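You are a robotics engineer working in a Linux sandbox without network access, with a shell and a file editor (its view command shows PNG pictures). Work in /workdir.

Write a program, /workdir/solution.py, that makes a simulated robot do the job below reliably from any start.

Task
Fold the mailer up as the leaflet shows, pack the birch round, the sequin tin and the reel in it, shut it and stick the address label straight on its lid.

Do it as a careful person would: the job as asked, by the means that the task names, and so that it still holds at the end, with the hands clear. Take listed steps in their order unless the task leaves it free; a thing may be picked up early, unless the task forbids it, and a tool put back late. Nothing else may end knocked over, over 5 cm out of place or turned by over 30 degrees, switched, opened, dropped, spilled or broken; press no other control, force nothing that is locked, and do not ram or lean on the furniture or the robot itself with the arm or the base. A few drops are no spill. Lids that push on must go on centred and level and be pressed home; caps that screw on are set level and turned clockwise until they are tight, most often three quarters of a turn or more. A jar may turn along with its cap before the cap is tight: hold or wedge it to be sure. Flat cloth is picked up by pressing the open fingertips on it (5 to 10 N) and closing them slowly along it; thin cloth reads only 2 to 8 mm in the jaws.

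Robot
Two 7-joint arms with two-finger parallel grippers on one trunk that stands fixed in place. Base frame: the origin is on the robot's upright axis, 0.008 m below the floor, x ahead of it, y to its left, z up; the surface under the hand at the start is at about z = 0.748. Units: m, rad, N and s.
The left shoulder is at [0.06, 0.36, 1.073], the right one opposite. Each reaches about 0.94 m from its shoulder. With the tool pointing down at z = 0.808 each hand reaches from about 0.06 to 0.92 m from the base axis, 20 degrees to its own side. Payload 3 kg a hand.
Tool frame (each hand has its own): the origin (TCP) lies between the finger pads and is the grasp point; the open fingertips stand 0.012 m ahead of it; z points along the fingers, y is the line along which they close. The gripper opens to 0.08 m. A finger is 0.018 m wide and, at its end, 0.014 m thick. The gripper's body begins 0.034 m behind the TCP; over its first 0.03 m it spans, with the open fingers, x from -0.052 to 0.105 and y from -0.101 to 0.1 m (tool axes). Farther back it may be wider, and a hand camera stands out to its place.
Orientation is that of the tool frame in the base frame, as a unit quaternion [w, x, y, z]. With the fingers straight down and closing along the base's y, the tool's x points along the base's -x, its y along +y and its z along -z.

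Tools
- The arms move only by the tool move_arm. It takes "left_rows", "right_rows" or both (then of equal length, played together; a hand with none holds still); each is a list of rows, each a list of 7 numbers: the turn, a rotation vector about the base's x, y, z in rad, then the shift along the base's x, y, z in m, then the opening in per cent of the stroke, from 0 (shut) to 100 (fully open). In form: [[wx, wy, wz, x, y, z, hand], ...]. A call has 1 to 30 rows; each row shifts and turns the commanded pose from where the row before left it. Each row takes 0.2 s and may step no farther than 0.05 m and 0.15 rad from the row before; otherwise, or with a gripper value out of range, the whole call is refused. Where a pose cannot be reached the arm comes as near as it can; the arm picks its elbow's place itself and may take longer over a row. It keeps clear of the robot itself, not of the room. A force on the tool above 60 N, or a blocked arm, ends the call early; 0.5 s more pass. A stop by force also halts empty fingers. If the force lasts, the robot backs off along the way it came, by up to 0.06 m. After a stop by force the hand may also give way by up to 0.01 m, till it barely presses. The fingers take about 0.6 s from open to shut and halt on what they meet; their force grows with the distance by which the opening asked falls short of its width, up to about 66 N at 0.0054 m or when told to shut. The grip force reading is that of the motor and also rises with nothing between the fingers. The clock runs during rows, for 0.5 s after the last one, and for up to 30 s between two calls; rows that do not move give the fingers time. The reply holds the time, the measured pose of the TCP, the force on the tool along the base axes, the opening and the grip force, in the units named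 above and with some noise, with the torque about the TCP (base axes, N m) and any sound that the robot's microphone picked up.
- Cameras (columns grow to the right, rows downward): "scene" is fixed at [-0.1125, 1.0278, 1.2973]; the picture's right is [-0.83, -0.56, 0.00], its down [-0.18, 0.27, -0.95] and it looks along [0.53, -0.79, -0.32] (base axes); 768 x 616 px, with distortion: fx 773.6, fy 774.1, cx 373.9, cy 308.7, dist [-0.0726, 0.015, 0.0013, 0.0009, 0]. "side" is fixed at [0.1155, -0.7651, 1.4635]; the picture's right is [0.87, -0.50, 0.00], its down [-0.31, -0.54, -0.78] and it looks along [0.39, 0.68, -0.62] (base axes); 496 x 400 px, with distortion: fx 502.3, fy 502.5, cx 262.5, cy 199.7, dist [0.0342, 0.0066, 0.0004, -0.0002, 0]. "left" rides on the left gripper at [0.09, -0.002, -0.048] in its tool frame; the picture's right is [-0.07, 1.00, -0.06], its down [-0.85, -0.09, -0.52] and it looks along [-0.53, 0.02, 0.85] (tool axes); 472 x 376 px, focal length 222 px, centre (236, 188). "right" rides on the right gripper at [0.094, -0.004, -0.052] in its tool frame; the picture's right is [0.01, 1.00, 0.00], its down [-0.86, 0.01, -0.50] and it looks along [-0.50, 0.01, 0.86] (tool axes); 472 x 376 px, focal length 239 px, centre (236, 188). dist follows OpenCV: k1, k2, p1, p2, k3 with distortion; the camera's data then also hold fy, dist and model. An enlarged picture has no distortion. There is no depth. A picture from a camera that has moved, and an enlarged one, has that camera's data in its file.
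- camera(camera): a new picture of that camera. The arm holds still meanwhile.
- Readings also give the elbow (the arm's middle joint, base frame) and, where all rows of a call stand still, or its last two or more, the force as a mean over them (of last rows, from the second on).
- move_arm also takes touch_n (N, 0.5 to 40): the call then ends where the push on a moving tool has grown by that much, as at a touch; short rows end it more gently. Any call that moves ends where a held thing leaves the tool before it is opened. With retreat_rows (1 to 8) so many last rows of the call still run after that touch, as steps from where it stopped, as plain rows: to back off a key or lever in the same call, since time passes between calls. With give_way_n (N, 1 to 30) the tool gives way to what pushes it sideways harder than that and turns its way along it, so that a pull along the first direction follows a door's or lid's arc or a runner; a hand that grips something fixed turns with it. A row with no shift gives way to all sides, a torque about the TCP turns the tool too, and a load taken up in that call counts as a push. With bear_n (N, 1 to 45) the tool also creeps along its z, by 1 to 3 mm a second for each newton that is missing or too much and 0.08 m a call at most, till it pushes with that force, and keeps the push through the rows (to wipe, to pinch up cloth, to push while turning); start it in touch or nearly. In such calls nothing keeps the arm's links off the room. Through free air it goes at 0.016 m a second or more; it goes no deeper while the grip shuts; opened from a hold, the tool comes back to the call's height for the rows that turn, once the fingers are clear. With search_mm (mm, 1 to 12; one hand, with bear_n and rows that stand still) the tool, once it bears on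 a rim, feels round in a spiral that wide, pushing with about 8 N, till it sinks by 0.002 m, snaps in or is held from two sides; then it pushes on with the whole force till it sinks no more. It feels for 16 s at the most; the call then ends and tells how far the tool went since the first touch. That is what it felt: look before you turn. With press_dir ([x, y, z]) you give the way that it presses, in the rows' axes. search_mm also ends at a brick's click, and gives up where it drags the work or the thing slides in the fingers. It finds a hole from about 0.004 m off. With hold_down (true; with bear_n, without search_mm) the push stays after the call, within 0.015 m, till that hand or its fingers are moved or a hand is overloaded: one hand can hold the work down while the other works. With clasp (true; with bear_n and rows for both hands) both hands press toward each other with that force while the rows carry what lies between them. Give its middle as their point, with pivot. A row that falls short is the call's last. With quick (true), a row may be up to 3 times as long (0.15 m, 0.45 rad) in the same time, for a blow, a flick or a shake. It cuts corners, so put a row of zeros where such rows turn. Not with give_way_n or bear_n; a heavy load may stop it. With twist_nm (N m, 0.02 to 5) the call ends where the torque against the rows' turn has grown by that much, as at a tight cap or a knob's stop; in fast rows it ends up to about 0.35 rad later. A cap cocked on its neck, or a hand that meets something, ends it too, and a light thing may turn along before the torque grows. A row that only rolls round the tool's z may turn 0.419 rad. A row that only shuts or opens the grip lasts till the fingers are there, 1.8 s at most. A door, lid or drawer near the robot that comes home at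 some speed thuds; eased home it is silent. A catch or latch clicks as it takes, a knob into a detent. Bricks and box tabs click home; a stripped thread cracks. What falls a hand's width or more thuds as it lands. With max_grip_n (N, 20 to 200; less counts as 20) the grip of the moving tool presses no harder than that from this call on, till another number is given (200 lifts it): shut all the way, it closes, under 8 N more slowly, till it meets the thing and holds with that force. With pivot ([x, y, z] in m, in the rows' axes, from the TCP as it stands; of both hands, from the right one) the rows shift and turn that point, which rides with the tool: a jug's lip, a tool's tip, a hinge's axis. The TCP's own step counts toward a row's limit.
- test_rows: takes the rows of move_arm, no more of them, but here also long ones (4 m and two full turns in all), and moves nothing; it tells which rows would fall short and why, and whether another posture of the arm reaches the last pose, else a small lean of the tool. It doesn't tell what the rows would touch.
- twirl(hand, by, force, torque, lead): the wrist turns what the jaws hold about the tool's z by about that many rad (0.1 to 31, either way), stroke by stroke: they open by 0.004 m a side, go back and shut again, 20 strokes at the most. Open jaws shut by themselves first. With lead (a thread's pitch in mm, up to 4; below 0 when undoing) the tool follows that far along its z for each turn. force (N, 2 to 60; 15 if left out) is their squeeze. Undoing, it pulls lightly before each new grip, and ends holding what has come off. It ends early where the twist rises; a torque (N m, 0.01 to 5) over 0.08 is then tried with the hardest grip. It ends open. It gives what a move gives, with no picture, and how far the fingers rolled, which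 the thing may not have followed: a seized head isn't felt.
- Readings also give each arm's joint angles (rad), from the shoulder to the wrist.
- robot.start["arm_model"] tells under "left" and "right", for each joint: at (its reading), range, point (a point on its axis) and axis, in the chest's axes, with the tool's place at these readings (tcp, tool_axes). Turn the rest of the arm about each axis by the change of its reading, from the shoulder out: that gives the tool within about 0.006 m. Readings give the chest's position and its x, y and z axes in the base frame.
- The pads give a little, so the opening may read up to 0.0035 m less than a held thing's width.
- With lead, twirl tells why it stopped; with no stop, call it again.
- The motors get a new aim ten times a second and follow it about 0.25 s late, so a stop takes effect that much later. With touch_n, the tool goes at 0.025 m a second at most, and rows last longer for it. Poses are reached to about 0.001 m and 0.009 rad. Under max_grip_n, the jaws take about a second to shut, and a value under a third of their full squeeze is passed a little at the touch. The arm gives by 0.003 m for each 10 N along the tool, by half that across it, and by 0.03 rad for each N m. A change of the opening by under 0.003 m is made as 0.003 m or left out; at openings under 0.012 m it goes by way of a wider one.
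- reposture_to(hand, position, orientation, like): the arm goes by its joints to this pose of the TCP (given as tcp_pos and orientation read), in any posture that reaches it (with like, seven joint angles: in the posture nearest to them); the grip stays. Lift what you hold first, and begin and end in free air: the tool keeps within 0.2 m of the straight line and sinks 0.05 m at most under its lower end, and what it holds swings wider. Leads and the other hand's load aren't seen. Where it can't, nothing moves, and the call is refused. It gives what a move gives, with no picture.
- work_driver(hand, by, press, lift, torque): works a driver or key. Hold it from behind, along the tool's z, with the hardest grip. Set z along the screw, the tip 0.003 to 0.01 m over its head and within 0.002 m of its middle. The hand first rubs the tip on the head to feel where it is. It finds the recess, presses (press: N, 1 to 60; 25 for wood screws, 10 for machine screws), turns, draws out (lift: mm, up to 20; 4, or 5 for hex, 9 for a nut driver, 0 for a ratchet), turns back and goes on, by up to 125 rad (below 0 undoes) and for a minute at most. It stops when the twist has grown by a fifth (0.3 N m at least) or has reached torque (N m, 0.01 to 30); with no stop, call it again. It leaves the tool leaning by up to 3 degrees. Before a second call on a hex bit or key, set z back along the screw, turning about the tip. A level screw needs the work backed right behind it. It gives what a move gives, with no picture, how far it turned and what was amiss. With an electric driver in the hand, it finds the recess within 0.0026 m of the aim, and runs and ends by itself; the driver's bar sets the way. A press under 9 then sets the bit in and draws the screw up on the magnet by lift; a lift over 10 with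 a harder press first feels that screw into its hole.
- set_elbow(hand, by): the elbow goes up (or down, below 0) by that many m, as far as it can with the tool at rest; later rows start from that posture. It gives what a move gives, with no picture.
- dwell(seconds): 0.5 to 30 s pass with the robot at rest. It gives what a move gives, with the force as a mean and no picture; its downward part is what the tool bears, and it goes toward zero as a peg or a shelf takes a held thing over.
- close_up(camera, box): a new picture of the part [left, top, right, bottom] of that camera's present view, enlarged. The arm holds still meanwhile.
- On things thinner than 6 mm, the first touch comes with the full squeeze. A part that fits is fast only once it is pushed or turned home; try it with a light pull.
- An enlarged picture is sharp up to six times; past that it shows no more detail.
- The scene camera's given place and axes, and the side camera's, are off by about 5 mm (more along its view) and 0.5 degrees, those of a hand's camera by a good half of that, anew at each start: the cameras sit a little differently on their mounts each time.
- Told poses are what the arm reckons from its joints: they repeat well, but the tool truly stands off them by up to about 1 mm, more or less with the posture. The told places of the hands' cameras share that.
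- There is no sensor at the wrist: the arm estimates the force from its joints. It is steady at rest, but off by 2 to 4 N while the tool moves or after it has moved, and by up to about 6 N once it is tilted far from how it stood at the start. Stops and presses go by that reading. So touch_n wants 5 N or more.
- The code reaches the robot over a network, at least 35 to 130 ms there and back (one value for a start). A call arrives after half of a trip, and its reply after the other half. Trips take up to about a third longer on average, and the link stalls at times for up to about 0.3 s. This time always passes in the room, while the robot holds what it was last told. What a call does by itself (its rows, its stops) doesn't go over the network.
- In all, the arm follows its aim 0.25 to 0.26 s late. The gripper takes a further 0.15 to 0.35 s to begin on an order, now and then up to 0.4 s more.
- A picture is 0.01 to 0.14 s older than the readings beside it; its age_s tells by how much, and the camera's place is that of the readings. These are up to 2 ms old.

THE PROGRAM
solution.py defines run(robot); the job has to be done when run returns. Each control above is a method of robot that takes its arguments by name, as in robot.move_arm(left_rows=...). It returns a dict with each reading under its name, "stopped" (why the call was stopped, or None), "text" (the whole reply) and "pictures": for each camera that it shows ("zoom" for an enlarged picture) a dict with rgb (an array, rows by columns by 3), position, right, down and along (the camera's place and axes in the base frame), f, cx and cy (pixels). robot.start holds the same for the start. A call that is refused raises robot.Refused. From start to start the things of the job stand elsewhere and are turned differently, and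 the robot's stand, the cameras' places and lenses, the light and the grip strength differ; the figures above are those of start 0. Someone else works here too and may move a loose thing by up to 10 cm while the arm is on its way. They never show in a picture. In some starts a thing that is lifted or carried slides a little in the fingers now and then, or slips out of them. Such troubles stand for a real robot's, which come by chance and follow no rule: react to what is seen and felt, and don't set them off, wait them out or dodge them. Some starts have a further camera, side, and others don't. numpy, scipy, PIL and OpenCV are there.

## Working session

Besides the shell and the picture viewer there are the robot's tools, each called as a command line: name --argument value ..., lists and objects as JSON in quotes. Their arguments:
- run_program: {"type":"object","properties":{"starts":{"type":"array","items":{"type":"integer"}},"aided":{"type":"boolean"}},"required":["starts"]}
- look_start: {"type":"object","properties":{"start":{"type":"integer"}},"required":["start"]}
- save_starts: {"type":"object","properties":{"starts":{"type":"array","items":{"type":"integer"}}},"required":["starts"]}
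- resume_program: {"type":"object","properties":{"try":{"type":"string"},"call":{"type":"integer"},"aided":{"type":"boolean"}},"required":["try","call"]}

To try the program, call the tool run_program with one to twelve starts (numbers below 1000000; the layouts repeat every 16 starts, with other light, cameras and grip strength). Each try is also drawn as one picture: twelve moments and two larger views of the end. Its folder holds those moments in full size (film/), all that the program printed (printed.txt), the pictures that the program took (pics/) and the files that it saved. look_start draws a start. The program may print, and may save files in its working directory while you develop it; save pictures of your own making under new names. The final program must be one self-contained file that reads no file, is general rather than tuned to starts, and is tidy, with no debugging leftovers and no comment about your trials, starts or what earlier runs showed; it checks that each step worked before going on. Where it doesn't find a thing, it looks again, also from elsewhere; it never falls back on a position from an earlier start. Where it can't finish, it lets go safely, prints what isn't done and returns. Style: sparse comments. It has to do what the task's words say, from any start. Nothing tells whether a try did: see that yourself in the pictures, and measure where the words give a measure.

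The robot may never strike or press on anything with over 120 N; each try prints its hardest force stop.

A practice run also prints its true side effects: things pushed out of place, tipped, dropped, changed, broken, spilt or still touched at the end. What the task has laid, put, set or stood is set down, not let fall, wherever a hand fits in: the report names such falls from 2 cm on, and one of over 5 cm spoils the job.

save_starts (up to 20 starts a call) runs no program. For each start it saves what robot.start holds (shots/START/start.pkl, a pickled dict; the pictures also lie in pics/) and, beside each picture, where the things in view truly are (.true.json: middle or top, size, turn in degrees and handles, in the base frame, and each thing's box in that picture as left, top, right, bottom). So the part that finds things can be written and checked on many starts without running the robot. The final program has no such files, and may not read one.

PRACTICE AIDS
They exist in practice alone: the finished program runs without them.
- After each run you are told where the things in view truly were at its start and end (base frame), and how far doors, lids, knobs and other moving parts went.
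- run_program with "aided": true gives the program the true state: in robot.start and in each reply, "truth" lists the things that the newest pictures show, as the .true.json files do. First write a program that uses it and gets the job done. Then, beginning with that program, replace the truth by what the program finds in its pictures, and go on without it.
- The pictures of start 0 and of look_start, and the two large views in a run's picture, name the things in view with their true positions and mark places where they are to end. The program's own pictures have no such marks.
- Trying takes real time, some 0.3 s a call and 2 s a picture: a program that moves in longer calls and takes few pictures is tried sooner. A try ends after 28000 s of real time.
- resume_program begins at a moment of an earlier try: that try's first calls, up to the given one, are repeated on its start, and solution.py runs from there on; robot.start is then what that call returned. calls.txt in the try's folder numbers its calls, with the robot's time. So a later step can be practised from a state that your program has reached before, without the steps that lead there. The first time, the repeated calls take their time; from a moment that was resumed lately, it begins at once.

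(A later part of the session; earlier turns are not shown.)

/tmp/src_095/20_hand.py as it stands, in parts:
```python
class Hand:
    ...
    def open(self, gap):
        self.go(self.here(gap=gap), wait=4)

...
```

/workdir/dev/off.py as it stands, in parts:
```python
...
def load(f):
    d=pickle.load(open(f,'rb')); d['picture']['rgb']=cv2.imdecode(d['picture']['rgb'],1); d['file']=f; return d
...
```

run_program --starts '[160,161,162,163,164,165,166,167,173,174,175]' --aided false

```text
start 160: the program ran to its end; ended at 1184 s after 505 calls; force stops 0; side effects: none; picture: runs/095_start160/film.png
truly, at the start (base frame, m): mailer middle [0.575, -0.023, 0.749], turned 170.0 degrees; birch round middle [0.485, 0.205, 0.765], turned 154.0 degrees; mailer inside top [0.574, -0.027, 0.751], turned 170.0 degrees; sequin tin middle [0.51, 0.287, 0.766], turned -8.0 degrees; reel middle [0.557, 0.351, 0.765], turned -3.0 degrees; address label middle [0.499, -0.47, 0.823], turned -100.0 degrees; mailer left lid wing middle [0.653, -0.231, 0.749], turned to 0.0 degrees (shut 90.0, open 0.0); mailer lid middle [0.542, -0.211, 0.749], turned to 0.0 degrees (shut 90.0, open 0.0); mailer tuck flap middle [0.526, -0.3, 0.749], turned to -0.0 degrees (shut 90.0, open 0.0); goods board middle [0.529, 0.282, 0.753], turned -21.0 degrees; mailer back wall middle [0.558, -0.118, 0.749], turned to -0.0 degrees (shut 90.0, open 0.0); mailer left back ear middle [0.679, -0.138, 0.749], turned to 0.0 degrees (shut 90.0, open 0.0); mailer right lid wing middle [0.431, -0.192, 0.749], turned to 0.0 degrees (shut 90.0, open 0.0); mailer right front ear middle [0.471, 0.091, 0.749], turned to -0.0 degrees (shut 90.0, open 0.0); label feeder middle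 [0.525, -0.474, 0.785], turned -100.0 degrees; mailer right back ear middle [0.438, -0.095, 0.749], turned to 0.0 degrees (shut 90.0, open 0.0)
truly, at the end (base frame, m): mailer middle [0.488, 0.013, 0.749], turned -90.0 degrees; birch round middle [0.468, 0.055, 0.759], turned 130.0 degrees; mailer inside top [0.492, 0.013, 0.751], turned -90.0 degrees; sequin tin middle [0.465, -0.033, 0.76], turned -18.0 degrees; reel middle [0.506, 0.009, 0.759], turned 6.0 degrees; address label middle [0.49, -0.008, 0.818], turned -90.0 degrees; goods board middle [0.529, 0.282, 0.753], turned -21.0 degrees; label feeder middle [0.524, -0.475, 0.785], turned -100.0 degrees; mailer left wall top middle [0.488, 0.108, 0.819], turned to 88.9 degrees (shut 90.0, open 0.0); mailer right wall top middle [0.489, -0.082, 0.819], turned to 88.3 degrees (shut 90.0, open 0.0); mailer left front ear middle [0.453, 0.108, 0.783], turned to 89.5 degrees (shut 90.0, open 0.0); mailer left outer wall middle [0.488, 0.111, 0.784], turned to 89.6 degrees (shut 90.0, open 0.0); mailer right front ear middle [0.455, -0.082, 0.783], turned to 89.5 degrees (shut 90.0, open 0.0); mailer left inner wall middle [0.488, 0.104, 0.785], turned to 90.5 degrees (shut 90.0, open 0.0); mailer right outer wall middle [0.489, -0.086, 0.784], turned to 89.6 degrees (shut 90.0, open 0.0); mailer left lid wing middle [0.489, 0.098, 0.79], turned to 93.4 degrees (shut 90.0, open 0.0)
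truly, parts that move: mailer left lid wing turns from 90 (shut) to 0 (open) degrees: 0 at the start, 0 to 157.6 on the way, 93.4 at the end; mailer lid turns from 90 (shut) to 0 (open) degrees: 0 at the start, -81.5 to 91.5 on the way, 91.1 at the end; mailer tuck flap turns from 90 (shut) to 0 (open) degrees: -0 at the start, -0 to 109.9 on the way, 88.5 at the end; mailer back wall turns from 90 (shut) to 0 (open) degrees: -0 at the start, -0 to 92.2 on the way, 91.1 at the end; mailer left back ear turns from 90 (shut) to 0 (open) degrees: 0 at the start, 0 to 143.8 on the way, 89.6 at the end; mailer right lid wing turns from 90 (shut) to 0 (open) degrees: 0 at the start, 0 to 156.5 on the way, 92.5 at the end; mailer right front ear turns from 90 (shut) to 0 (open) degrees: -0 at the start, -31 to 146.6 on the way, 89.5 at the end; mailer right back ear turns from 90 (shut) to 0 (open) degrees: 0 at the start, 0 to 146 on the way, 89.6 at the end

start 161: the program ran to its end; ended at 1113 s after 485 calls; force stops 0; side effects: none; picture: runs/095_start161/film.png
truly, at the start (base frame, m): mailer middle [0.507, -0.033, 0.748], turned -124.0 degrees; birch round middle [0.665, 0.251, 0.763], turned 33.0 degrees; mailer inside top [0.51, -0.035, 0.749], turned -124.0 degrees; sequin tin middle [0.591, 0.293, 0.763], turned -99.0 degrees; reel middle [0.491, 0.292, 0.763], turned -59.0 degrees; address label middle [0.444, -0.402, 0.821], turned -96.0 degrees; goods board middle [0.589, 0.283, 0.75], turned 80.0 degrees; mailer right back ear middle [0.517, -0.187, 0.748], turned to 0.0 degrees (shut 90.0, open 0.0); mailer back wall middle [0.587, -0.087, 0.748], turned to -0.0 degrees (shut 90.0, open 0.0); mailer right lid wing middle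 [0.602, -0.233, 0.748], turned to 0.0 degrees (shut 90.0, open 0.0); mailer right outer wall middle [0.433, -0.143, 0.748], turned to 0.0 degrees (shut 90.0, open 0.0); mailer lid middle [0.665, -0.139, 0.748], turned to 0.0 degrees (shut 90.0, open 0.0); mailer left front ear middle [0.497, 0.122, 0.748], turned to -0.0 degrees (shut 90.0, open 0.0); mailer right wall top middle [0.411, -0.174, 0.748], turned to 0.0 degrees (shut 90.0, open 0.0); mailer left inner wall middle [0.624, 0.14, 0.748], turned to 0.0 degrees (shut 90.0, open 0.0); mailer left wall top middle [0.603, 0.109, 0.748], turned to 0.0 degrees (shut 90.0, open 0.0)
truly, at the end (base frame, m): mailer middle [0.49, -0.009, 0.748], turned -90.0 degrees; birch round middle [0.471, 0.034, 0.757], turned 33.0 degrees; mailer inside top [0.494, -0.009, 0.749], turned -90.0 degrees; sequin tin middle [0.467, -0.056, 0.758], turned -98.0 degrees; reel middle [0.505, -0.011, 0.757], turned -59.0 degrees; address label middle [0.489, -0.03, 0.816], turned -91.0 degrees; label feeder middle [0.47, -0.405, 0.784], turned -96.0 degrees; goods board middle [0.589, 0.283, 0.75], turned 80.0 degrees; mailer left wall top middle [0.489, 0.087, 0.817], turned to 88.9 degrees (shut 90.0, open 0.0); mailer right wall top middle [0.49, -0.104, 0.817], turned to 88.0 degrees (shut 90.0, open 0.0); mailer left front ear middle [0.455, 0.087, 0.781], turned to 89.5 degrees (shut 90.0, open 0.0); mailer right front ear middle [0.455, -0.104, 0.781], turned to 89.5 degrees (shut 90.0, open 0.0); mailer left outer wall middle [0.489, 0.09, 0.782], turned to 89.6 degrees (shut 90.0, open 0.0); mailer right outer wall middle [0.49, -0.107, 0.782], turned to 89.6 degrees (shut 90.0, open 0.0); mailer left inner wall middle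 [0.489, 0.083, 0.783], turned to 90.5 degrees (shut 90.0, open 0.0); mailer left lid wing middle [0.49, 0.077, 0.789], turned to 93.2 degrees (shut 90.0, open 0.0)
truly, parts that move: mailer right back ear turns from 90 (shut) to 0 (open) degrees: 0 at the start, 0 to 144.2 on the way, 89.6 at the end; mailer back wall turns from 90 (shut) to 0 (open) degrees: -0 at the start, -0 to 92.2 on the way, 91.1 at the end; mailer right lid wing turns from 90 (shut) to 0 (open) degrees: 0 at the start, 0 to 155.8 on the way, 92.1 at the end; mailer right outer wall turns from 90 (shut) to 0 (open) degrees: 0 at the start, 0 to 90.5 on the way, 89.6 at the end; mailer lid turns from 90 (shut) to 0 (open) degrees: 0 at the start, -84.5 to 91.5 on the way, 91.1 at the end; mailer left front ear turns from 90 (shut) to 0 (open) degrees: -0 at the start, -59.5 to 145.1 on the way, 89.5 at the end; mailer right wall top turns from 90 (shut) to 0 (open) degrees: 0 at the start, 0 to 88.3 on the way, 88 at the end; mailer left inner wall turns from 90 (shut) to 0 (open) degrees: 0 at the start, 0 to 139.9 on the way, 90.5 at the end

start 162: the program ran to its end; ended at 1125 s after 489 calls; force stops 0; side effects: none; picture: runs/095_start162/film.png
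truly, at the start (base frame, m): mailer middle [0.483, -0.074, 0.75], turned -136.0 degrees; birch round middle [0.478, 0.324, 0.765], turned 5.0 degrees; mailer inside top [0.485, -0.077, 0.751], turned -136.0 degrees; sequin tin middle [0.575, 0.279, 0.765], turned -75.0 degrees; reel middle [0.651, 0.294, 0.766], turned 84.0 degrees; address label middle [0.453, -0.46, 0.823], turned -82.0 degrees; goods board middle [0.567, 0.285, 0.753], turned -101.0 degrees; mailer lid middle [0.616, -0.21, 0.75], turned to 0.0 degrees (shut 90.0, open 0.0); mailer right lid wing middle [0.535, -0.29, 0.75], turned to 0.0 degrees (shut 90.0, open 0.0); mailer tuck flap middle [0.679, -0.275, 0.75], turned to -0.0 degrees (shut 90.0, open 0.0); mailer back wall middle [0.55, -0.143, 0.75], turned to -0.0 degrees (shut 90.0, open 0.0); mailer right back ear middle [0.461, -0.227, 0.75], turned to 0.0 degrees (shut 90.0, open 0.0); label feeder middle [0.479, -0.457, 0.786], turned -82.0 degrees; mailer left lid wing middle [0.697, -0.132, 0.75], turned to 0.0 degrees (shut 90.0, open 0.0); mailer left front ear middle [0.504, 0.079, 0.75], turned to -0.0 degrees (shut 90.0, open 0.0); mailer left back ear middle [0.636, -0.056, 0.75], turned to 0.0 degrees (shut 90.0, open 0.0)
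truly, at the end (base frame, m): mailer middle [0.464, 0.001, 0.75], turned -89.0 degrees; birch round middle [0.444, 0.036, 0.759], turned 7.0 degrees; mailer inside top [0.468, 0.001, 0.751], turned -89.0 degrees; sequin tin middle [0.441, -0.047, 0.759], turned -74.0 degrees; reel middle [0.48, -0.003, 0.76], turned 84.0 degrees; address label middle [0.465, -0.02, 0.818], turned -89.0 degrees; label feeder middle [0.479, -0.457, 0.786], turned -82.0 degrees; goods board middle [0.567, 0.285, 0.753], turned -101.0 degrees; mailer left wall top middle [0.463, 0.096, 0.819], turned to 89.0 degrees (shut 90.0, open 0.0); mailer right wall top middle [0.465, -0.094, 0.819], turned to 88.2 degrees (shut 90.0, open 0.0); mailer left front ear middle [0.429, 0.096, 0.783], turned to 89.5 degrees (shut 90.0, open 0.0); mailer left outer wall middle [0.463, 0.1, 0.785], turned to 89.6 degrees (shut 90.0, open 0.0); mailer right front ear middle [0.431, -0.094, 0.783], turned to 89.5 degrees (shut 90.0, open 0.0); mailer right outer wall middle [0.465, -0.098, 0.785], turned to 89.6 degrees (shut 90.0, open 0.0); mailer left inner wall middle [0.463, 0.092, 0.785], turned to 90.4 degrees (shut 90.0, open 0.0); mailer left lid wing middle [0.464, 0.087, 0.791], turned to 92.0 degrees (shut 90.0, open 0.0)
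truly, parts that move: mailer lid turns from 90 (shut) to 0 (open) degrees: 0 at the start, -82.4 to 91.5 on the way, 91.2 at the end; mailer right lid wing turns from 90 (shut) to 0 (open) degrees: 0 at the start, 0 to 156.9 on the way, 93.6 at the end; mailer tuck flap turns from 90 (shut) to 0 (open) degrees: -0 at the start, -0 to 110.1 on the way, 88.4 at the end; mailer back wall turns from 90 (shut) to 0 (open) degrees: -0 at the start, -0 to 92.2 on the way, 91 at the end; mailer right back ear turns from 90 (shut) to 0 (open) degrees: 0 at the start, 0 to 145.3 on the way, 89.6 at the end; mailer left lid wing turns from 90 (shut) to 0 (open) degrees: 0 at the start, 0 to 155.7 on the way, 92 at the end; mailer left front ear turns from 90 (shut) to 0 (open) degrees: -0 at the start, -53.8 to 147.3 on the way, 89.5 at the end; mailer left back ear turns from 90 (shut) to 0 (open) degrees: 0 at the start, 0 to 144 on the way, 89.6 at the end

start 163: the program ran to its end; ended at 1110 s after 485 calls; force stops 0; side effects: none; picture: runs/095_start163/film.png
truly, at the start (base frame, m): mailer middle [0.418, 0.022, 0.743], turned -72.0 degrees; birch round middle [0.579, 0.367, 0.759], turned -135.0 degrees; mailer inside top [0.422, 0.024, 0.745], turned -72.0 degrees; sequin tin middle [0.49, 0.406, 0.759], turned 164.0 degrees; reel middle [0.414, 0.447, 0.758], turned -114.0 degrees; address label middle [0.517, -0.366, 0.817], turned -85.0 degrees; goods board middle [0.508, 0.391, 0.746], turned 68.0 degrees; mailer right back ear middle [0.546, -0.065, 0.743], turned to 0.0 degrees (shut 90.0, open 0.0); mailer right lid wing middle [0.634, -0.026, 0.743], turned to 0.0 degrees (shut 90.0, open 0.0); mailer back wall middle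 [0.509, 0.052, 0.743], turned to -0.0 degrees (shut 90.0, open 0.0); mailer lid middle [0.599, 0.081, 0.743], turned to -0.0 degrees (shut 90.0, open 0.0); mailer right outer wall middle [0.459, -0.104, 0.743], turned to 0.0 degrees (shut 90.0, open 0.0); mailer right wall top middle [0.471, -0.14, 0.743], turned to 0.0 degrees (shut 90.0, open 0.0); mailer right inner wall middle [0.482, -0.175, 0.743], turned to 0.0 degrees (shut 90.0, open 0.0); mailer tuck flap middle [0.685, 0.11, 0.743], turned to -0.0 degrees (shut 90.0, open 0.0); mailer left lid wing middle [0.564, 0.189, 0.743], turned to 0.0 degrees (shut 90.0, open 0.0)
truly, at the end (base frame, m): mailer middle [0.45, 0.051, 0.743], turned -95.0 degrees; birch round middle [0.433, 0.096, 0.753], turned -134.0 degrees; mailer inside top [0.454, 0.051, 0.745], turned -95.0 degrees; sequin tin middle [0.422, 0.007, 0.753], turned 165.0 degrees; reel middle [0.464, 0.047, 0.752], turned -114.0 degrees; address label middle [0.451, 0.03, 0.812], turned -94.0 degrees; goods board middle [0.508, 0.391, 0.746], turned 68.0 degrees; label feeder middle [0.543, -0.364, 0.779], turned -85.0 degrees; mailer left wall top middle [0.457, 0.146, 0.813], turned to 87.8 degrees (shut 90.0, open 0.0); mailer right wall top middle [0.442, -0.044, 0.813], turned to 87.9 degrees (shut 90.0, open 0.0); mailer left front ear middle [0.423, 0.149, 0.777], turned to 89.5 degrees (shut 90.0, open 0.0); mailer left outer wall middle [0.458, 0.149, 0.778], turned to 89.6 degrees (shut 90.0, open 0.0); mailer right outer wall middle [0.442, -0.047, 0.778], turned to 89.6 degrees (shut 90.0, open 0.0); mailer left inner wall middle [0.457, 0.142, 0.779], turned to 91.6 degrees (shut 90.0, open 0.0); mailer right front ear middle [0.408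, -0.041, 0.777], turned to 89.5 degrees (shut 90.0, open 0.0); mailer left lid wing middle [0.457, 0.137, 0.784], turned to 93.0 degrees (shut 90.0, open 0.0)
truly, parts that move: mailer right back ear turns from 90 (shut) to 0 (open) degrees: 0 at the start, 0 to 144.2 on the way, 89.6 at the end; mailer right lid wing turns from 90 (shut) to 0 (open) degrees: 0 at the start, 0 to 156.4 on the way, 92.3 at the end; mailer back wall turns from 90 (shut) to 0 (open) degrees: -0 at the start, -0 to 92.2 on the way, 91.1 at the end; mailer lid turns from 90 (shut) to 0 (open) degrees: -0 at the start, -83.2 to 91.5 on the way, 91.1 at the end; mailer right outer wall turns from 90 (shut) to 0 (open) degrees: 0 at the start, -0.1 to 90.5 on the way, 89.6 at the end; mailer right wall top turns from 90 (shut) to 0 (open) degrees: 0 at the start, 0 to 88.4 on the way, 87.9 at the end; mailer right inner wall turns from 90 (shut) to 0 (open) degrees: 0 at the start, 0 to 135.8 on the way, 91.5 at the end; mailer tuck flap turns from 90 (shut) to 0 (open) degrees: -0 at the start, -0 to 114.8 on the way, 88.5 at the end

start 164: the program ran to its end; ended at 1144 s after 493 calls; force stops 0; side effects: none; picture: runs/095_start164/film.png
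truly, at the start (base frame, m): mailer middle [0.448, -0.058, 0.734], turned -92.0 degrees; birch round middle [0.649, 0.358, 0.749], turned -47.0 degrees; mailer inside top [0.452, -0.058, 0.736], turned -92.0 degrees; sequin tin middle [0.57, 0.342, 0.75], turned -123.0 degrees; reel middle [0.507, 0.307, 0.75], turned 167.0 degrees; address label middle [0.462, -0.363, 0.808], turned -97.0 degrees; mailer right lid wing middle [0.635, -0.177, 0.734], turned to 0.0 degrees (shut 90.0, open 0.0); mailer right back ear middle [0.538, -0.183, 0.734], turned to 0.0 degrees (shut 90.0, open 0.0); mailer lid middle [0.638, -0.064, 0.734], turned to -0.0 degrees (shut 90.0, open 0.0); mailer back wall middle [0.544, -0.061, 0.734], turned to -0.0 degrees (shut 90.0, open 0.0); mailer tuck flap middle [0.729, -0.067, 0.734], turned to -0.0 degrees (shut 90.0, open 0.0); goods board middle [0.588, 0.319, 0.737], turned 117.0 degrees; mailer right outer wall middle [0.443, -0.19, 0.734], turned to 0.0 degrees (shut 90.0, open 0.0); label feeder middle [0.487, -0.367, 0.77], turned -97.0 degrees; mailer right wall top middle [0.442, -0.228, 0.734], turned to 0.0 degrees (shut 90.0, open 0.0); mailer right inner wall middle [0.44, -0.266, 0.734], turned to 0.0 degrees (shut 90.0, open 0.0)
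truly, at the end (base frame, m): mailer middle [0.478, 0.002, 0.734], turned -90.0 degrees; mailer inside top [0.482, 0.002, 0.736], turned -90.0 degrees; reel middle [0.494, 0.0, 0.745], turned 167.0 degrees; address label middle [0.48, -0.019, 0.803], turned -90.0 degrees; label feeder middle [0.487, -0.366, 0.77], turned -97.0 degrees; goods board middle [0.588, 0.319, 0.737], turned 117.0 degrees; mailer left wall top middle [0.477, 0.098, 0.804], turned to 88.3 degrees (shut 90.0, open 0.0); mailer right wall top middle [0.479, -0.093, 0.804], turned to 87.4 degrees (shut 90.0, open 0.0); mailer left front ear middle [0.443, 0.097, 0.768], turned to 89.5 degrees (shut 90.0, open 0.0); mailer left outer wall middle [0.477, 0.101, 0.769], turned to 89.6 degrees (shut 90.0, open 0.0); mailer right front ear middle [0.445, -0.093, 0.768], turned to 89.5 degrees (shut 90.0, open 0.0); mailer left inner wall middle [0.477, 0.094, 0.77], turned to 91.1 degrees (shut 90.0, open 0.0); mailer right outer wall middle [0.479, -0.096, 0.769], turned to 89.6 degrees (shut 90.0, open 0.0); mailer left lid wing middle [0.478, 0.088, 0.775], turned to 92.7 degrees (shut 90.0, open 0.0); mailer right inner wall middle [0.479, -0.089, 0.77], turned to 92.0 degrees (shut 90.0, open 0.0); mailer right lid wing middle [0.48, -0.083, 0.775], turned to 94.1 degrees (shut 90.0, open 0.0)
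truly, parts that move: mailer right lid wing turns from 90 (shut) to 0 (open) degrees: 0 at the start, 0 to 157.2 on the way, 94.1 at the end; mailer right back ear turns from 90 (shut) to 0 (open) degrees: 0 at the start, 0 to 143.4 on the way, 89.6 at the end; mailer lid turns from 90 (shut) to 0 (open) degrees: -0 at the start, -82.1 to 91.5 on the way, 91.3 at the end; mailer back wall turns from 90 (shut) to 0 (open) degrees: -0 at the start, -0.1 to 92.2 on the way, 90.9 at the end; mailer tuck flap turns from 90 (shut) to 0 (open) degrees: -0 at the start, -0 to 111.8 on the way, 88.4 at the end; mailer right outer wall turns from 90 (shut) to 0 (open) degrees: 0 at the start, 0 to 90.4 on the way, 89.6 at the end; mailer right wall top turns from 90 (shut) to 0 (open) degrees: 0 at the start, 0 to 87.6 on the way, 87.4 at the end; mailer right inner wall turns from 90 (shut) to 0 (open) degrees: 0 at the start, 0 to 128.8 on the way, 92 at the end

start 165: the program ran to its end; ended at 1131 s after 503 calls; force stops 0; side effects: none; picture: runs/095_start165/film.png
truly, at the start (base frame, m): mailer middle [0.522, 0.213, 0.751], turned -161.0 degrees; birch round middle [0.486, 0.455, 0.766], turned 70.0 degrees; mailer inside top [0.523, 0.209, 0.752], turned -161.0 degrees; sequin tin middle [0.566, 0.461, 0.766], turned 172.0 degrees; reel middle [0.631, 0.481, 0.766], turned 67.0 degrees; address label middle [0.646, -0.224, 0.824], turned -59.0 degrees; mailer lid middle [0.583, 0.032, 0.751], turned to 0.0 degrees (shut 90.0, open 0.0); mailer tuck flap middle [0.612, -0.054, 0.751], turned to -0.0 degrees (shut 90.0, open 0.0); mailer left lid wing middle [0.69, 0.068, 0.751], turned to 0.0 degrees (shut 90.0, open 0.0); mailer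 back wall middle [0.553, 0.121, 0.751], turned to -0.0 degrees (shut 90.0, open 0.0); mailer right lid wing middle [0.476, -0.004, 0.751], turned to 0.0 degrees (shut 90.0, open 0.0); goods board middle [0.561, 0.479, 0.753], turned -79.0 degrees; label feeder middle [0.668, -0.21, 0.787], turned -59.0 degrees; mailer left back ear middle [0.668, 0.162, 0.751], turned to 0.0 degrees (shut 90.0, open 0.0); mailer front wall middle [0.491, 0.303, 0.751], turned to 0.0 degrees (shut 90.0, open 0.0); mailer right back ear middle [0.436, 0.084, 0.751], turned to 0.0 degrees (shut 90.0, open 0.0)
truly, at the end (base frame, m): mailer middle [0.527, 0.077, 0.751], turned -79.0 degrees; birch round middle [0.499, 0.116, 0.761], turned 71.0 degrees; mailer inside top [0.531, 0.078, 0.752], turned -79.0 degrees; sequin tin middle [0.514, 0.028, 0.76], turned 173.0 degrees; reel middle [0.541, 0.076, 0.76], turned 68.0 degrees; address label middle [0.534, 0.057, 0.819], turned -80.0 degrees; goods board middle [0.561, 0.479, 0.753], turned -79.0 degrees; mailer left wall top middle [0.509, 0.17, 0.82], turned to 88.4 degrees (shut 90.0, open 0.0); mailer left front ear middle [0.476, 0.164, 0.784], turned to 89.5 degrees (shut 90.0, open 0.0); mailer right wall top middle [0.545, -0.017, 0.82], turned to 87.9 degrees (shut 90.0, open 0.0); mailer left outer wall middle [0.509, 0.174, 0.785], turned to 89.6 degrees (shut 90.0, open 0.0); mailer right front ear middle [0.512, -0.023, 0.784], turned to 89.5 degrees (shut 90.0, open 0.0); mailer left inner wall middle [0.51, 0.167, 0.786], turned to 91.0 degrees (shut 90.0, open 0.0); mailer left lid wing middle [0.512, 0.161, 0.791], turned to 92.6 degrees (shut 90.0, open 0.0); label feeder middle [0.668, -0.21, 0.787], turned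 -59.0 degrees; mailer left back ear middle [0.542, 0.177, 0.783], turned to 89.6 degrees (shut 90.0, open 0.0)
truly, parts that move: mailer lid turns from 90 (shut) to 0 (open) degrees: 0 at the start, -83 to 91.5 on the way, 91.2 at the end; mailer tuck flap turns from 90 (shut) to 0 (open) degrees: -0 at the start, -0 to 118.2 on the way, 88.4 at the end; mailer left lid wing turns from 90 (shut) to 0 (open) degrees: 0 at the start, 0 to 156.5 on the way, 92.6 at the end; mailer back wall turns from 90 (shut) to 0 (open) degrees: -0 at the start, -0 to 92.2 on the way, 91 at the end; mailer right lid wing turns from 90 (shut) to 0 (open) degrees: 0 at the start, 0 to 157.4 on the way, 92.8 at the end; mailer left back ear turns from 90 (shut) to 0 (open) degrees: 0 at the start, 0 to 145.1 on the way, 89.6 at the end; mailer front wall turns from 90 (shut) to 0 (open) degrees: 0 at the start, 0 to 154.9 on the way, 89.3 at the end; mailer right back ear turns from 90 (shut) to 0 (open) degrees: 0 at the start, 0 to 144.6 on the way, 89.6 at the end

start 166: the program ran to its end; ended at 1111 s after 478 calls; force stops 0; side effects: none; picture: runs/095_start166/film.png
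truly, at the start (base frame, m): mailer middle [0.595, -0.121, 0.747], turned -104.0 degrees; birch round middle [0.786, 0.267, 0.763], turned -108.0 degrees; mailer inside top [0.599, -0.122, 0.749], turned -104.0 degrees; sequin tin middle [0.804, 0.346, 0.763], turned 124.0 degrees; reel middle [0.776, 0.152, 0.763], turned -89.0 degrees; address label middle [0.594, -0.47, 0.821], turned -65.0 degrees; mailer right front ear middle [0.473, -0.217, 0.747], turned to -0.0 degrees (shut 90.0, open 0.0); mailer right outer wall middle [0.563, -0.25, 0.747], turned to 0.0 degrees (shut 90.0, open 0.0); mailer right wall top middle [0.553, -0.287, 0.747], turned to 0.0 degrees (shut 90.0, open 0.0); mailer right inner wall middle [0.544, -0.323, 0.747], turned to 0.0 degrees (shut 90.0, open 0.0); mailer front wall middle [0.502, -0.098, 0.747], turned to 0.0 degrees (shut 90.0, open 0.0); mailer left inner wall middle [0.646, 0.08, 0.747], turned to 0.0 degrees (shut 90.0, open 0.0); mailer right back ear middle [0.657, -0.263, 0.747], turned to 0.0 degrees (shut 90.0, open 0.0); goods board middle [0.786, 0.25, 0.75], turned 174.0 degrees; mailer left wall top middle [0.637, 0.044, 0.747], turned to 0.0 degrees (shut 90.0, open 0.0); mailer left front ear middle [0.533, 0.021, 0.747], turned to -0.0 degrees (shut 90.0, open 0.0)
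truly, at the end (base frame, m): mailer middle [0.53, -0.038, 0.747], turned -99.0 degrees; birch round middle [0.518, 0.007, 0.757], turned -148.0 degrees; mailer inside top [0.534, -0.039, 0.749], turned -99.0 degrees; sequin tin middle [0.501, -0.081, 0.757], turned 124.0 degrees; reel middle [0.544, -0.044, 0.757], turned -91.0 degrees; address label middle [0.526, -0.06, 0.816], turned -99.0 degrees; label feeder middle [0.618, -0.459, 0.783], turned -65.0 degrees; mailer right wall top middle [0.514, -0.132, 0.816], turned to 88.4 degrees (shut 90.0, open 0.0); mailer left wall top middle [0.545, 0.055, 0.816], turned to 88.0 degrees (shut 90.0, open 0.0); mailer left front ear middle [0.511, 0.061, 0.781], turned to 89.5 degrees (shut 90.0, open 0.0); mailer right front ear middle [0.481, -0.127, 0.781], turned to 89.5 degrees (shut 90.0, open 0.0); mailer right outer wall middle [0.514, -0.136, 0.782], turned to 89.6 degrees (shut 90.0, open 0.0); mailer right inner wall middle [0.515, -0.129, 0.783], turned to 91.0 degrees (shut 90.0, open 0.0); mailer right lid wing middle [0.517, -0.124, 0.788], turned to 92.0 degrees (shut 90.0, open 0.0); mailer left outer wall middle [0.546, 0.059, 0.782], turned to 89.6 degrees (shut 90.0, open 0.0); mailer right back ear middle [0.547, -0.138, 0.78], turned to 89.6 degrees (shut 90.0, open 0.0)
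truly, parts that move: mailer right front ear turns from 90 (shut) to 0 (open) degrees: -0 at the start, -51.8 to 148.5 on the way, 89.5 at the end; mailer right outer wall turns from 90 (shut) to 0 (open) degrees: 0 at the start, 0 to 90.5 on the way, 89.6 at the end; mailer right wall top turns from 90 (shut) to 0 (open) degrees: 0 at the start, 0 to 88.8 on the way, 88.4 at the end; mailer right inner wall turns from 90 (shut) to 0 (open) degrees: 0 at the start, 0 to 134.7 on the way, 91 at the end; mailer front wall turns from 90 (shut) to 0 (open) degrees: 0 at the start, 0 to 153 on the way, 89.3 at the end; mailer left inner wall turns from 90 (shut) to 0 (open) degrees: 0 at the start, 0 to 132.2 on the way, 91.4 at the end; mailer right back ear turns from 90 (shut) to 0 (open) degrees: 0 at the start, 0 to 143.8 on the way, 89.6 at the end; mailer left wall top turns from 90 (shut) to 0 (open) degrees: 0 at the start, 0 to 88.1 on the way, 88 at the end

start 167: the program ran to its end; ended at 1161 s after 497 calls; force stops 0; side effects: none; picture: runs/095_start167/film.png
truly, at the start (base frame, m): mailer middle [0.497, -0.277, 0.736], turned -68.0 degrees; birch round middle [0.638, 0.214, 0.751], turned -86.0 degrees; mailer inside top [0.501, -0.275, 0.737], turned -68.0 degrees; sequin tin middle [0.464, 0.173, 0.752], turned -57.0 degrees; reel middle [0.557, 0.194, 0.752], turned 77.0 degrees; address label middle [0.413, -0.544, 0.81], turned -115.0 degrees; mailer right outer wall middle [0.546, -0.401, 0.736], turned to 0.0 degrees (shut 90.0, open 0.0); mailer right front ear middle [0.454, -0.426, 0.736], turned to -0.0 degrees (shut 90.0, open 0.0); mailer right wall top middle [0.56, -0.436, 0.736], turned to 0.0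 degrees (shut 90.0, open 0.0); mailer right inner wall middle [0.573, -0.47, 0.736], turned to 0.0 degrees (shut 90.0, open 0.0); label feeder middle [0.437, -0.555, 0.772], turned -115.0 degrees; mailer front wall middle [0.408, -0.312, 0.736], turned to 0.0 degrees (shut 90.0, open 0.0); mailer right back ear middle [0.63, -0.356, 0.736], turned to 0.0 degrees (shut 90.0, open 0.0); goods board middle [0.572, 0.185, 0.739], turned 100.0 degrees; mailer back wall middle [0.586, -0.242, 0.736], turned to -0.0 degrees (shut 90.0, open 0.0); mailer left inner wall middle [0.42, -0.083, 0.736], turned to 0.0 degrees (shut 90.0, open 0.0)
truly, at the end (base frame, m): mailer middle [0.457, -0.016, 0.736], turned -95.0 degrees; birch round middle [0.44, 0.026, 0.745], turned -125.0 degrees; mailer inside top [0.461, -0.017, 0.737], turned -95.0 degrees; sequin tin middle [0.43, -0.06, 0.745], turned -97.0 degrees; reel middle [0.472, -0.02, 0.746], turned 37.0 degrees; address label middle [0.455, -0.036, 0.804], turned -95.0 degrees; label feeder middle [0.437, -0.555, 0.772], turned -115.0 degrees; mailer left wall top middle [0.464, 0.079, 0.805], turned to 87.6 degrees (shut 90.0, open 0.0); mailer right wall top middle [0.449, -0.111, 0.805], turned to 88.6 degrees (shut 90.0, open 0.0); mailer left front ear middle [0.43, 0.081, 0.769], turned to 89.5 degrees (shut 90.0, open 0.0); mailer left outer wall middle [0.465, 0.082, 0.771], turned to 89.6 degrees (shut 90.0, open 0.0); goods board middle [0.572, 0.185, 0.739], turned 100.0 degrees; mailer right outer wall middle [0.449, -0.115, 0.771], turned to 89.6 degrees (shut 90.0, open 0.0); mailer right front ear middle [0.415, -0.108, 0.769], turned to 89.5 degrees (shut 90.0, open 0.0); mailer left inner wall middle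 [0.464, 0.075, 0.771], turned to 91.8 degrees (shut 90.0, open 0.0); mailer left lid wing middle [0.465, 0.069, 0.777], turned to 92.4 degrees (shut 90.0, open 0.0)
truly, parts that move: mailer right outer wall turns from 90 (shut) to 0 (open) degrees: 0 at the start, 0 to 90.4 on the way, 89.6 at the end; mailer right front ear turns from 90 (shut) to 0 (open) degrees: -0 at the start, -51 to 145 on the way, 89.5 at the end; mailer right wall top turns from 90 (shut) to 0 (open) degrees: 0 at the start, 0 to 90.1 on the way, 88.6 at the end; mailer right inner wall turns from 90 (shut) to 0 (open) degrees: 0 at the start, 0 to 127.7 on the way, 90.8 at the end; mailer front wall turns from 90 (shut) to 0 (open) degrees: 0 at the start, 0 to 152.8 on the way, 89.4 at the end; mailer right back ear turns from 90 (shut) to 0 (open) degrees: 0 at the start, 0 to 143.9 on the way, 89.6 at the end; mailer back wall turns from 90 (shut) to 0 (open) degrees: -0 at the start, -0 to 91.2 on the way, 91 at the end; mailer left inner wall turns from 90 (shut) to 0 (open) degrees: 0 at the start, 0 to 130.4 on the way, 91.8 at the end

start 173: the program ran to its end; ended at 1148 s after 505 calls; force stops 0; side effects: none; picture: runs/095_start173/film.png
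truly, at the start (base frame, m): mailer middle [0.444, -0.164, 0.748], turned -110.0 degrees; birch round middle [0.414, 0.293, 0.764], turned 20.0 degrees; mailer inside top [0.448, -0.166, 0.75], turned -110.0 degrees; sequin tin middle [0.458, 0.251, 0.764], turned 109.0 degrees; reel middle [0.532, 0.202, 0.764], turned 78.0 degrees; address label middle [0.479, -0.455, 0.822], turned -86.0 degrees; mailer right back ear middle [0.49, -0.312, 0.748], turned to 0.0 degrees (shut 90.0, open 0.0); mailer back wall middle [0.534, -0.198, 0.748], turned to -0.0 degrees (shut 90.0, open 0.0); label feeder middle [0.505, -0.453, 0.784], turned -86.0 degrees; mailer right lid wing middle [0.584, -0.337, 0.748], turned to 0.0 degrees (shut 90.0, open 0.0); mailer right outer wall middle [0.398, -0.289, 0.748], turned to 0.0 degrees (shut 90.0, open 0.0); mailer right wall top middle [0.385, -0.324, 0.748], turned to 0.0 degrees (shut 90.0, open 0.0); mailer lid middle [0.623, -0.231, 0.748], turned to -0.0 degrees (shut 90.0, open 0.0); mailer right inner wall middle [0.371, -0.359, 0.748], turned to 0.0 degrees (shut 90.0, open 0.0); goods board middle [0.478, 0.263, 0.751], turned 57.0 degrees; mailer right front ear middle [0.313, -0.246, 0.748], turned to -0.0 degrees (shut 90.0, open 0.0)
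truly, at the end (base frame, m): mailer middle [0.468, 0.003, 0.748], turned -90.0 degrees; birch round middle [0.448, 0.045, 0.758], turned 35.0 degrees; sequin tin middle [0.444, -0.042, 0.758], turned 114.0 degrees; address label middle [0.469, -0.019, 0.817], turned -90.0 degrees; label feeder middle [0.505, -0.453, 0.784], turned -86.0 degrees; goods board middle [0.478, 0.263, 0.751], turned 57.0 degrees; mailer left wall top middle [0.467, 0.098, 0.817], turned to 88.4 degrees (shut 90.0, open 0.0); mailer right wall top middle [0.469, -0.092, 0.817], turned to 88.1 degrees (shut 90.0, open 0.0); mailer left front ear middle [0.433, 0.098, 0.782], turned to 89.5 degrees (shut 90.0, open 0.0); mailer left outer wall middle [0.467, 0.101, 0.783], turned to 89.6 degrees (shut 90.0, open 0.0); mailer right front ear middle [0.435, -0.093, 0.782], turned to 89.5 degrees (shut 90.0, open 0.0); mailer right outer wall middle [0.469, -0.096, 0.783], turned to 89.6 degrees (shut 90.0, open 0.0); mailer left inner wall middle [0.467, 0.094, 0.784], turned to 91.0 degrees (shut 90.0, open 0.0); mailer left lid wing middle [0.468, 0.089, 0.789], turned to 92.7 degrees (shut 90.0, open 0.0); mailer right inner wall middle [0.469, -0.089, 0.784], turned to 91.3 degrees (shut 90.0, open 0.0); mailer right lid wing middle [0.47, -0.084, 0.789], turned to 90.4 degrees (shut 90.0, open 0.0)
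truly, parts that move: mailer right back ear turns from 90 (shut) to 0 (open) degrees: 0 at the start, 0 to 144.2 on the way, 89.6 at the end; mailer back wall turns from 90 (shut) to 0 (open) degrees: -0 at the start, -0.1 to 92.2 on the way, 91.1 at the end; mailer right lid wing turns from 90 (shut) to 0 (open) degrees: 0 at the start, 0 to 157.1 on the way, 90.4 at the end; mailer right outer wall turns from 90 (shut) to 0 (open) degrees: 0 at the start, 0 to 90.5 on the way, 89.6 at the end; mailer right wall top turns from 90 (shut) to 0 (open) degrees: 0 at the start, 0 to 88.4 on the way, 88.1 at the end; mailer lid turns from 90 (shut) to 0 (open) degrees: -0 at the start, -85.1 to 91.5 on the way, 91.1 at the end; mailer right inner wall turns from 90 (shut) to 0 (open) degrees: 0 at the start, 0 to 128.6 on the way, 91.3 at the end; mailer right front ear turns from 90 (shut) to 0 (open) degrees: -0 at the start, -55.7 to 146.1 on the way, 89.5 at the end

start 174: the program ran to its end; ended at 1101 s after 481 calls; force stops 0; side effects: none; picture: runs/095_start174/film.png
truly, at the start (base frame, m): mailer middle [0.52, 0.005, 0.734], turned -56.0 degrees; birch round middle [0.54, 0.375, 0.749], turned -55.0 degrees; mailer inside top [0.523, 0.007, 0.735], turned -56.0 degrees; sequin tin middle [0.596, 0.394, 0.749], turned 178.0 degrees; reel middle [0.451, 0.314, 0.749], turned 38.0 degrees; address label middle [0.511, -0.431, 0.807], turned -84.0 degrees; goods board middle [0.537, 0.356, 0.737], turned -49.0 degrees; mailer right wall top middle [0.615, -0.137, 0.734], turned to 0.0 degrees (shut 90.0, open 0.0); mailer right outer wall middle [0.594, -0.106, 0.734], turned to 0.0 degrees (shut 90.0, open 0.0); mailer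 right inner wall middle [0.635, -0.168, 0.734], turned to 0.0 degrees (shut 90.0, open 0.0); mailer right back ear middle [0.666, -0.044, 0.734], turned to 0.0 degrees (shut 90.0, open 0.0); mailer left lid wing middle [0.615, 0.205, 0.734], turned to 0.0 degrees (shut 90.0, open 0.0); mailer right front ear middle [0.509, -0.15, 0.734], turned to -0.0 degrees (shut 90.0, open 0.0); mailer left back ear middle [0.53, 0.159, 0.734], turned to 0.0 degrees (shut 90.0, open 0.0); mailer back wall middle [0.599, 0.058, 0.734], turned to -0.0 degrees (shut 90.0, open 0.0); mailer right lid wing middle [0.741, 0.017, 0.734], turned to 0.0 degrees (shut 90.0, open 0.0)
truly, at the end (base frame, m): mailer middle [0.478, 0.006, 0.734], turned -85.0 degrees; birch round middle [0.455, 0.046, 0.743], turned -56.0 degrees; mailer inside top [0.482, 0.006, 0.735], turned -85.0 degrees; sequin tin middle [0.459, -0.042, 0.743], turned 178.0 degrees; reel middle [0.494, 0.005, 0.743], turned 38.0 degrees; address label middle [0.48, -0.015, 0.802], turned -86.0 degrees; label feeder middle [0.536, -0.428, 0.77], turned -84.0 degrees; goods board middle [0.537, 0.356, 0.737], turned -49.0 degrees; mailer left wall top middle [0.47, 0.101, 0.803], turned to 87.6 degrees (shut 90.0, open 0.0); mailer right wall top middle [0.486, -0.089, 0.803], turned to 88.1 degrees (shut 90.0, open 0.0); mailer left front ear middle [0.436, 0.098, 0.767], turned to 89.5 degrees (shut 90.0, open 0.0); mailer left outer wall middle [0.47, 0.104, 0.769], turned to 89.6 degrees (shut 90.0, open 0.0); mailer right front ear middle [0.452, -0.092, 0.767], turned to 89.5 degrees (shut 90.0, open 0.0); mailer left inner wall middle [0.471, 0.097, 0.769], turned to 91.8 degrees (shut 90.0, open 0.0); mailer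 left lid wing middle [0.472, 0.092, 0.775], turned to 91.1 degrees (shut 90.0, open 0.0); mailer right outer wall middle [0.486, -0.092, 0.769], turned to 89.6 degrees (shut 90.0, open 0.0)
truly, parts that move: mailer right wall top turns from 90 (shut) to 0 (open) degrees: 0 at the start, 0 to 88.8 on the way, 88.1 at the end; mailer right outer wall turns from 90 (shut) to 0 (open) degrees: 0 at the start, 0 to 90.5 on the way, 89.6 at the end; mailer right inner wall turns from 90 (shut) to 0 (open) degrees: 0 at the start, 0 to 132.3 on the way, 91.3 at the end; mailer right back ear turns from 90 (shut) to 0 (open) degrees: 0 at the start, 0 to 144.6 on the way, 89.6 at the end; mailer left lid wing turns from 90 (shut) to 0 (open) degrees: 0 at the start, 0 to 156.3 on the way, 91.1 at the end; mailer right front ear turns from 90 (shut) to 0 (open) degrees: -0 at the start, -53.4 to 145.6 on the way, 89.5 at the end; mailer left back ear turns from 90 (shut) to 0 (open) degrees: 0 at the start, 0 to 144.5 on the way, 89.6 at the end; mailer back wall turns from 90 (shut) to 0 (open) degrees: -0 at the start, -0 to 92.2 on the way, 91 at the end

start 175: the program ran to its end; ended at 1099 s after 485 calls; force stops 0; side effects: none; picture: runs/095_start175/film.png
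truly, at the start (base frame, m): mailer middle [0.535, 0.011, 0.737], turned -101.0 degrees; birch round middle [0.753, 0.504, 0.753], turned 36.0 degrees; mailer inside top [0.539, 0.011, 0.738], turned -101.0 degrees; sequin tin middle [0.683, 0.457, 0.753], turned -76.0 degrees; reel middle [0.652, 0.407, 0.752], turned 69.0 degrees; address label middle [0.629, -0.325, 0.81], turned -79.0 degrees; mailer right back ear middle [0.605, -0.127, 0.737], turned to 0.0 degrees (shut 90.0, open 0.0); mailer right lid wing middle [0.701, -0.135, 0.737], turned to 0.0 degrees (shut 90.0, open 0.0); mailer right outer wall middle [0.51, -0.119, 0.737], turned to 0.0 degrees (shut 90.0, open 0.0); mailer right wall top middle [0.503, -0.157, 0.737], turned to 0.0 degrees (shut 90.0, open 0.0); mailer back wall middle [0.629, -0.007, 0.737], turned to -0.0 degrees (shut 90.0, open 0.0); label feeder middle [0.655, -0.32, 0.773], turned -79.0 degrees; mailer right inner wall middle [0.496, -0.193, 0.737], turned to 0.0 degrees (shut 90.0, open 0.0); mailer lid middle [0.722, -0.024, 0.737], turned to -0.0 degrees (shut 90.0, open 0.0); mailer right front ear middle [0.419, -0.091, 0.737], turned to -0.0 degrees (shut 90.0, open 0.0); mailer tuck flap middle [0.811, -0.041, 0.737], turned to -0.0 degrees (shut 90.0, open 0.0)
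truly, at the end (base frame, m): mailer middle [0.498, 0.013, 0.737], turned -84.0 degrees; birch round middle [0.473, 0.052, 0.747], turned 37.0 degrees; mailer inside top [0.502, 0.014, 0.738], turned -84.0 degrees; sequin tin middle [0.48, -0.035, 0.747], turned -100.0 degrees; reel middle [0.514, 0.01, 0.746], turned 71.0 degrees; address label middle [0.502, -0.008, 0.805], turned -85.0 degrees; mailer left wall top middle [0.488, 0.108, 0.806], turned to 87.8 degrees (shut 90.0, open 0.0); mailer right wall top middle [0.508, -0.081, 0.806], turned to 88.1 degrees (shut 90.0, open 0.0); mailer left front ear middle [0.454, 0.104, 0.77], turned to 89.5 degrees (shut 90.0, open 0.0); mailer left outer wall middle [0.488, 0.111, 0.771], turned to 89.6 degrees (shut 90.0, open 0.0); mailer right front ear middle [0.474, -0.085, 0.77], turned to 89.5 degrees (shut 90.0, open 0.0); mailer left inner wall middle [0.489, 0.104, 0.772], turned to 91.6 degrees (shut 90.0, open 0.0); label feeder middle [0.655, -0.32, 0.773], turned -79.0 degrees; mailer left lid wing middle [0.49, 0.099, 0.778], turned to 92.6 degrees (shut 90.0, open 0.0); mailer right outer wall middle [0.508, -0.085, 0.771], turned to 89.6 degrees (shut 90.0, open 0.0); mailer left back ear middle [0.521, 0.111, 0.769], turned to 89.6 degrees (shut 90.0, open 0.0)
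truly, parts that move: mailer right back ear turns from 90 (shut) to 0 (open) degrees: 0 at the start, 0 to 144.5 on the way, 89.6 at the end; mailer right lid wing turns from 90 (shut) to 0 (open) degrees: 0 at the start, 0 to 157 on the way, 92.9 at the end; mailer right outer wall turns from 90 (shut) to 0 (open) degrees: 0 at the start, 0 to 90.5 on the way, 89.6 at the end; mailer right wall top turns from 90 (shut) to 0 (open) degrees: 0 at the start, 0 to 88.2 on the way, 88.1 at the end; mailer back wall turns from 90 (shut) to 0 (open) degrees: -0 at the start, -0.3 to 91.5 on the way, 91.1 at the end; mailer right inner wall turns from 90 (shut) to 0 (open) degrees: 0 at the start, 0 to 135 on the way, 91.3 at the end; mailer lid turns from 90 (shut) to 0 (open) degrees: -0 at the start, -80.6 to 91.5 on the way, 91.1 at the end; mailer right front ear turns from 90 (shut) to 0 (open) degrees: -0 at the start, -60.9 to 147.9 on the way, 89.5 at the end
```

View /workdir/runs/095_start165/film.png

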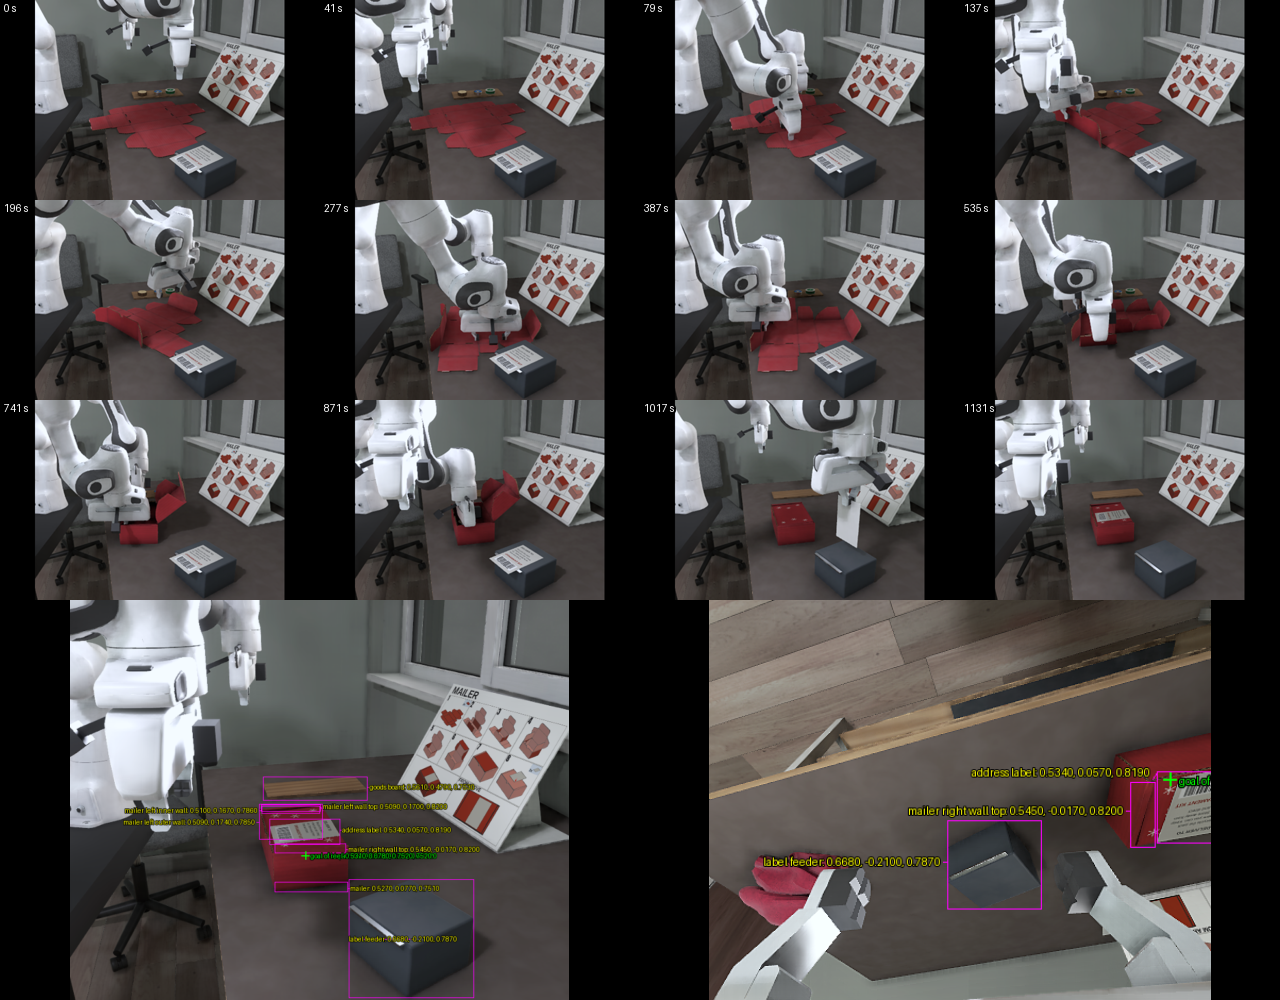

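```bash
cd /workdir; ls -t v | head -40; ls pics | head; grep -h PRINT runs/095_*/log.txt | cut -c1-150; cat src/*.py | awk 'length>120' | wc -l; cat src/*.py | wc; python3 -m pyflakes --version; python3 -m pycodestyle --version
```

```text
a.png
b.png
all_left.png
all_right.png
all_side.png
all_scene.png
0
   1776   10218   85231
python3.13: No module named pyflakes
python3.13: No module named pycodestyle
```

```bash
cd /workdir; ls shots | tr '\n' ' '; ls runs/095_start165/film | head -20; cat > /tmp/t2.py <<'E'
import json,glob,cv2,numpy as np,os
T=[]
for s in sorted(os.listdir('shots'),key=int):
    best=None
    for f in glob.glob(f'shots/{s}/pics/*.true.json'):
        d=json.load(open(f)); d=d if isinstance(d,list) else d.get('things',d)
        for t in d:
            if isinstance(t,dict) and t['name']=='leaflet':
                b=[v for k,v in t.items() if 'box' in k][0]; a=(b[2]-b[0])*(b[3]-b[1])
                if ('scene' in f or 'side' in f) and (not best or a>best[0]): best=(a,f,b)
    if best:
        im=cv2.imread(best[1].replace('.true.json','.png')); b=[max(0,int(x)) for x in best[2]]
        c=cv2.resize(im[b[1]:b[3],b[0]:b[2]],(360,330),interpolation=cv2.INTER_CUBIC); cv2.putText(c,s,(5,20),0,0.7,(0,255,255),2); T.append(c)
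T=T[:20]
while len(T)%5: T.append(T[0]*0)
cv2.imwrite('v/leaflets.png',np.vstack([np.hstack(T[i:i+5]) for i in range(0,len(T),5)]))
E
python3 /tmp/t2.py
```

```text
0 1 10 1003 1010 11 12 13 14 15 16 19 2 21 26 3 35 4 42 5 6 7 9 00_0s.png
01_41s.png
02_79s.png
03_137s.png
04_196s.png
05_277s.png
06_387s.png
07_535s.png
08_741s.png
09_871s.png
10_1017s.png
11_1131s.png
```

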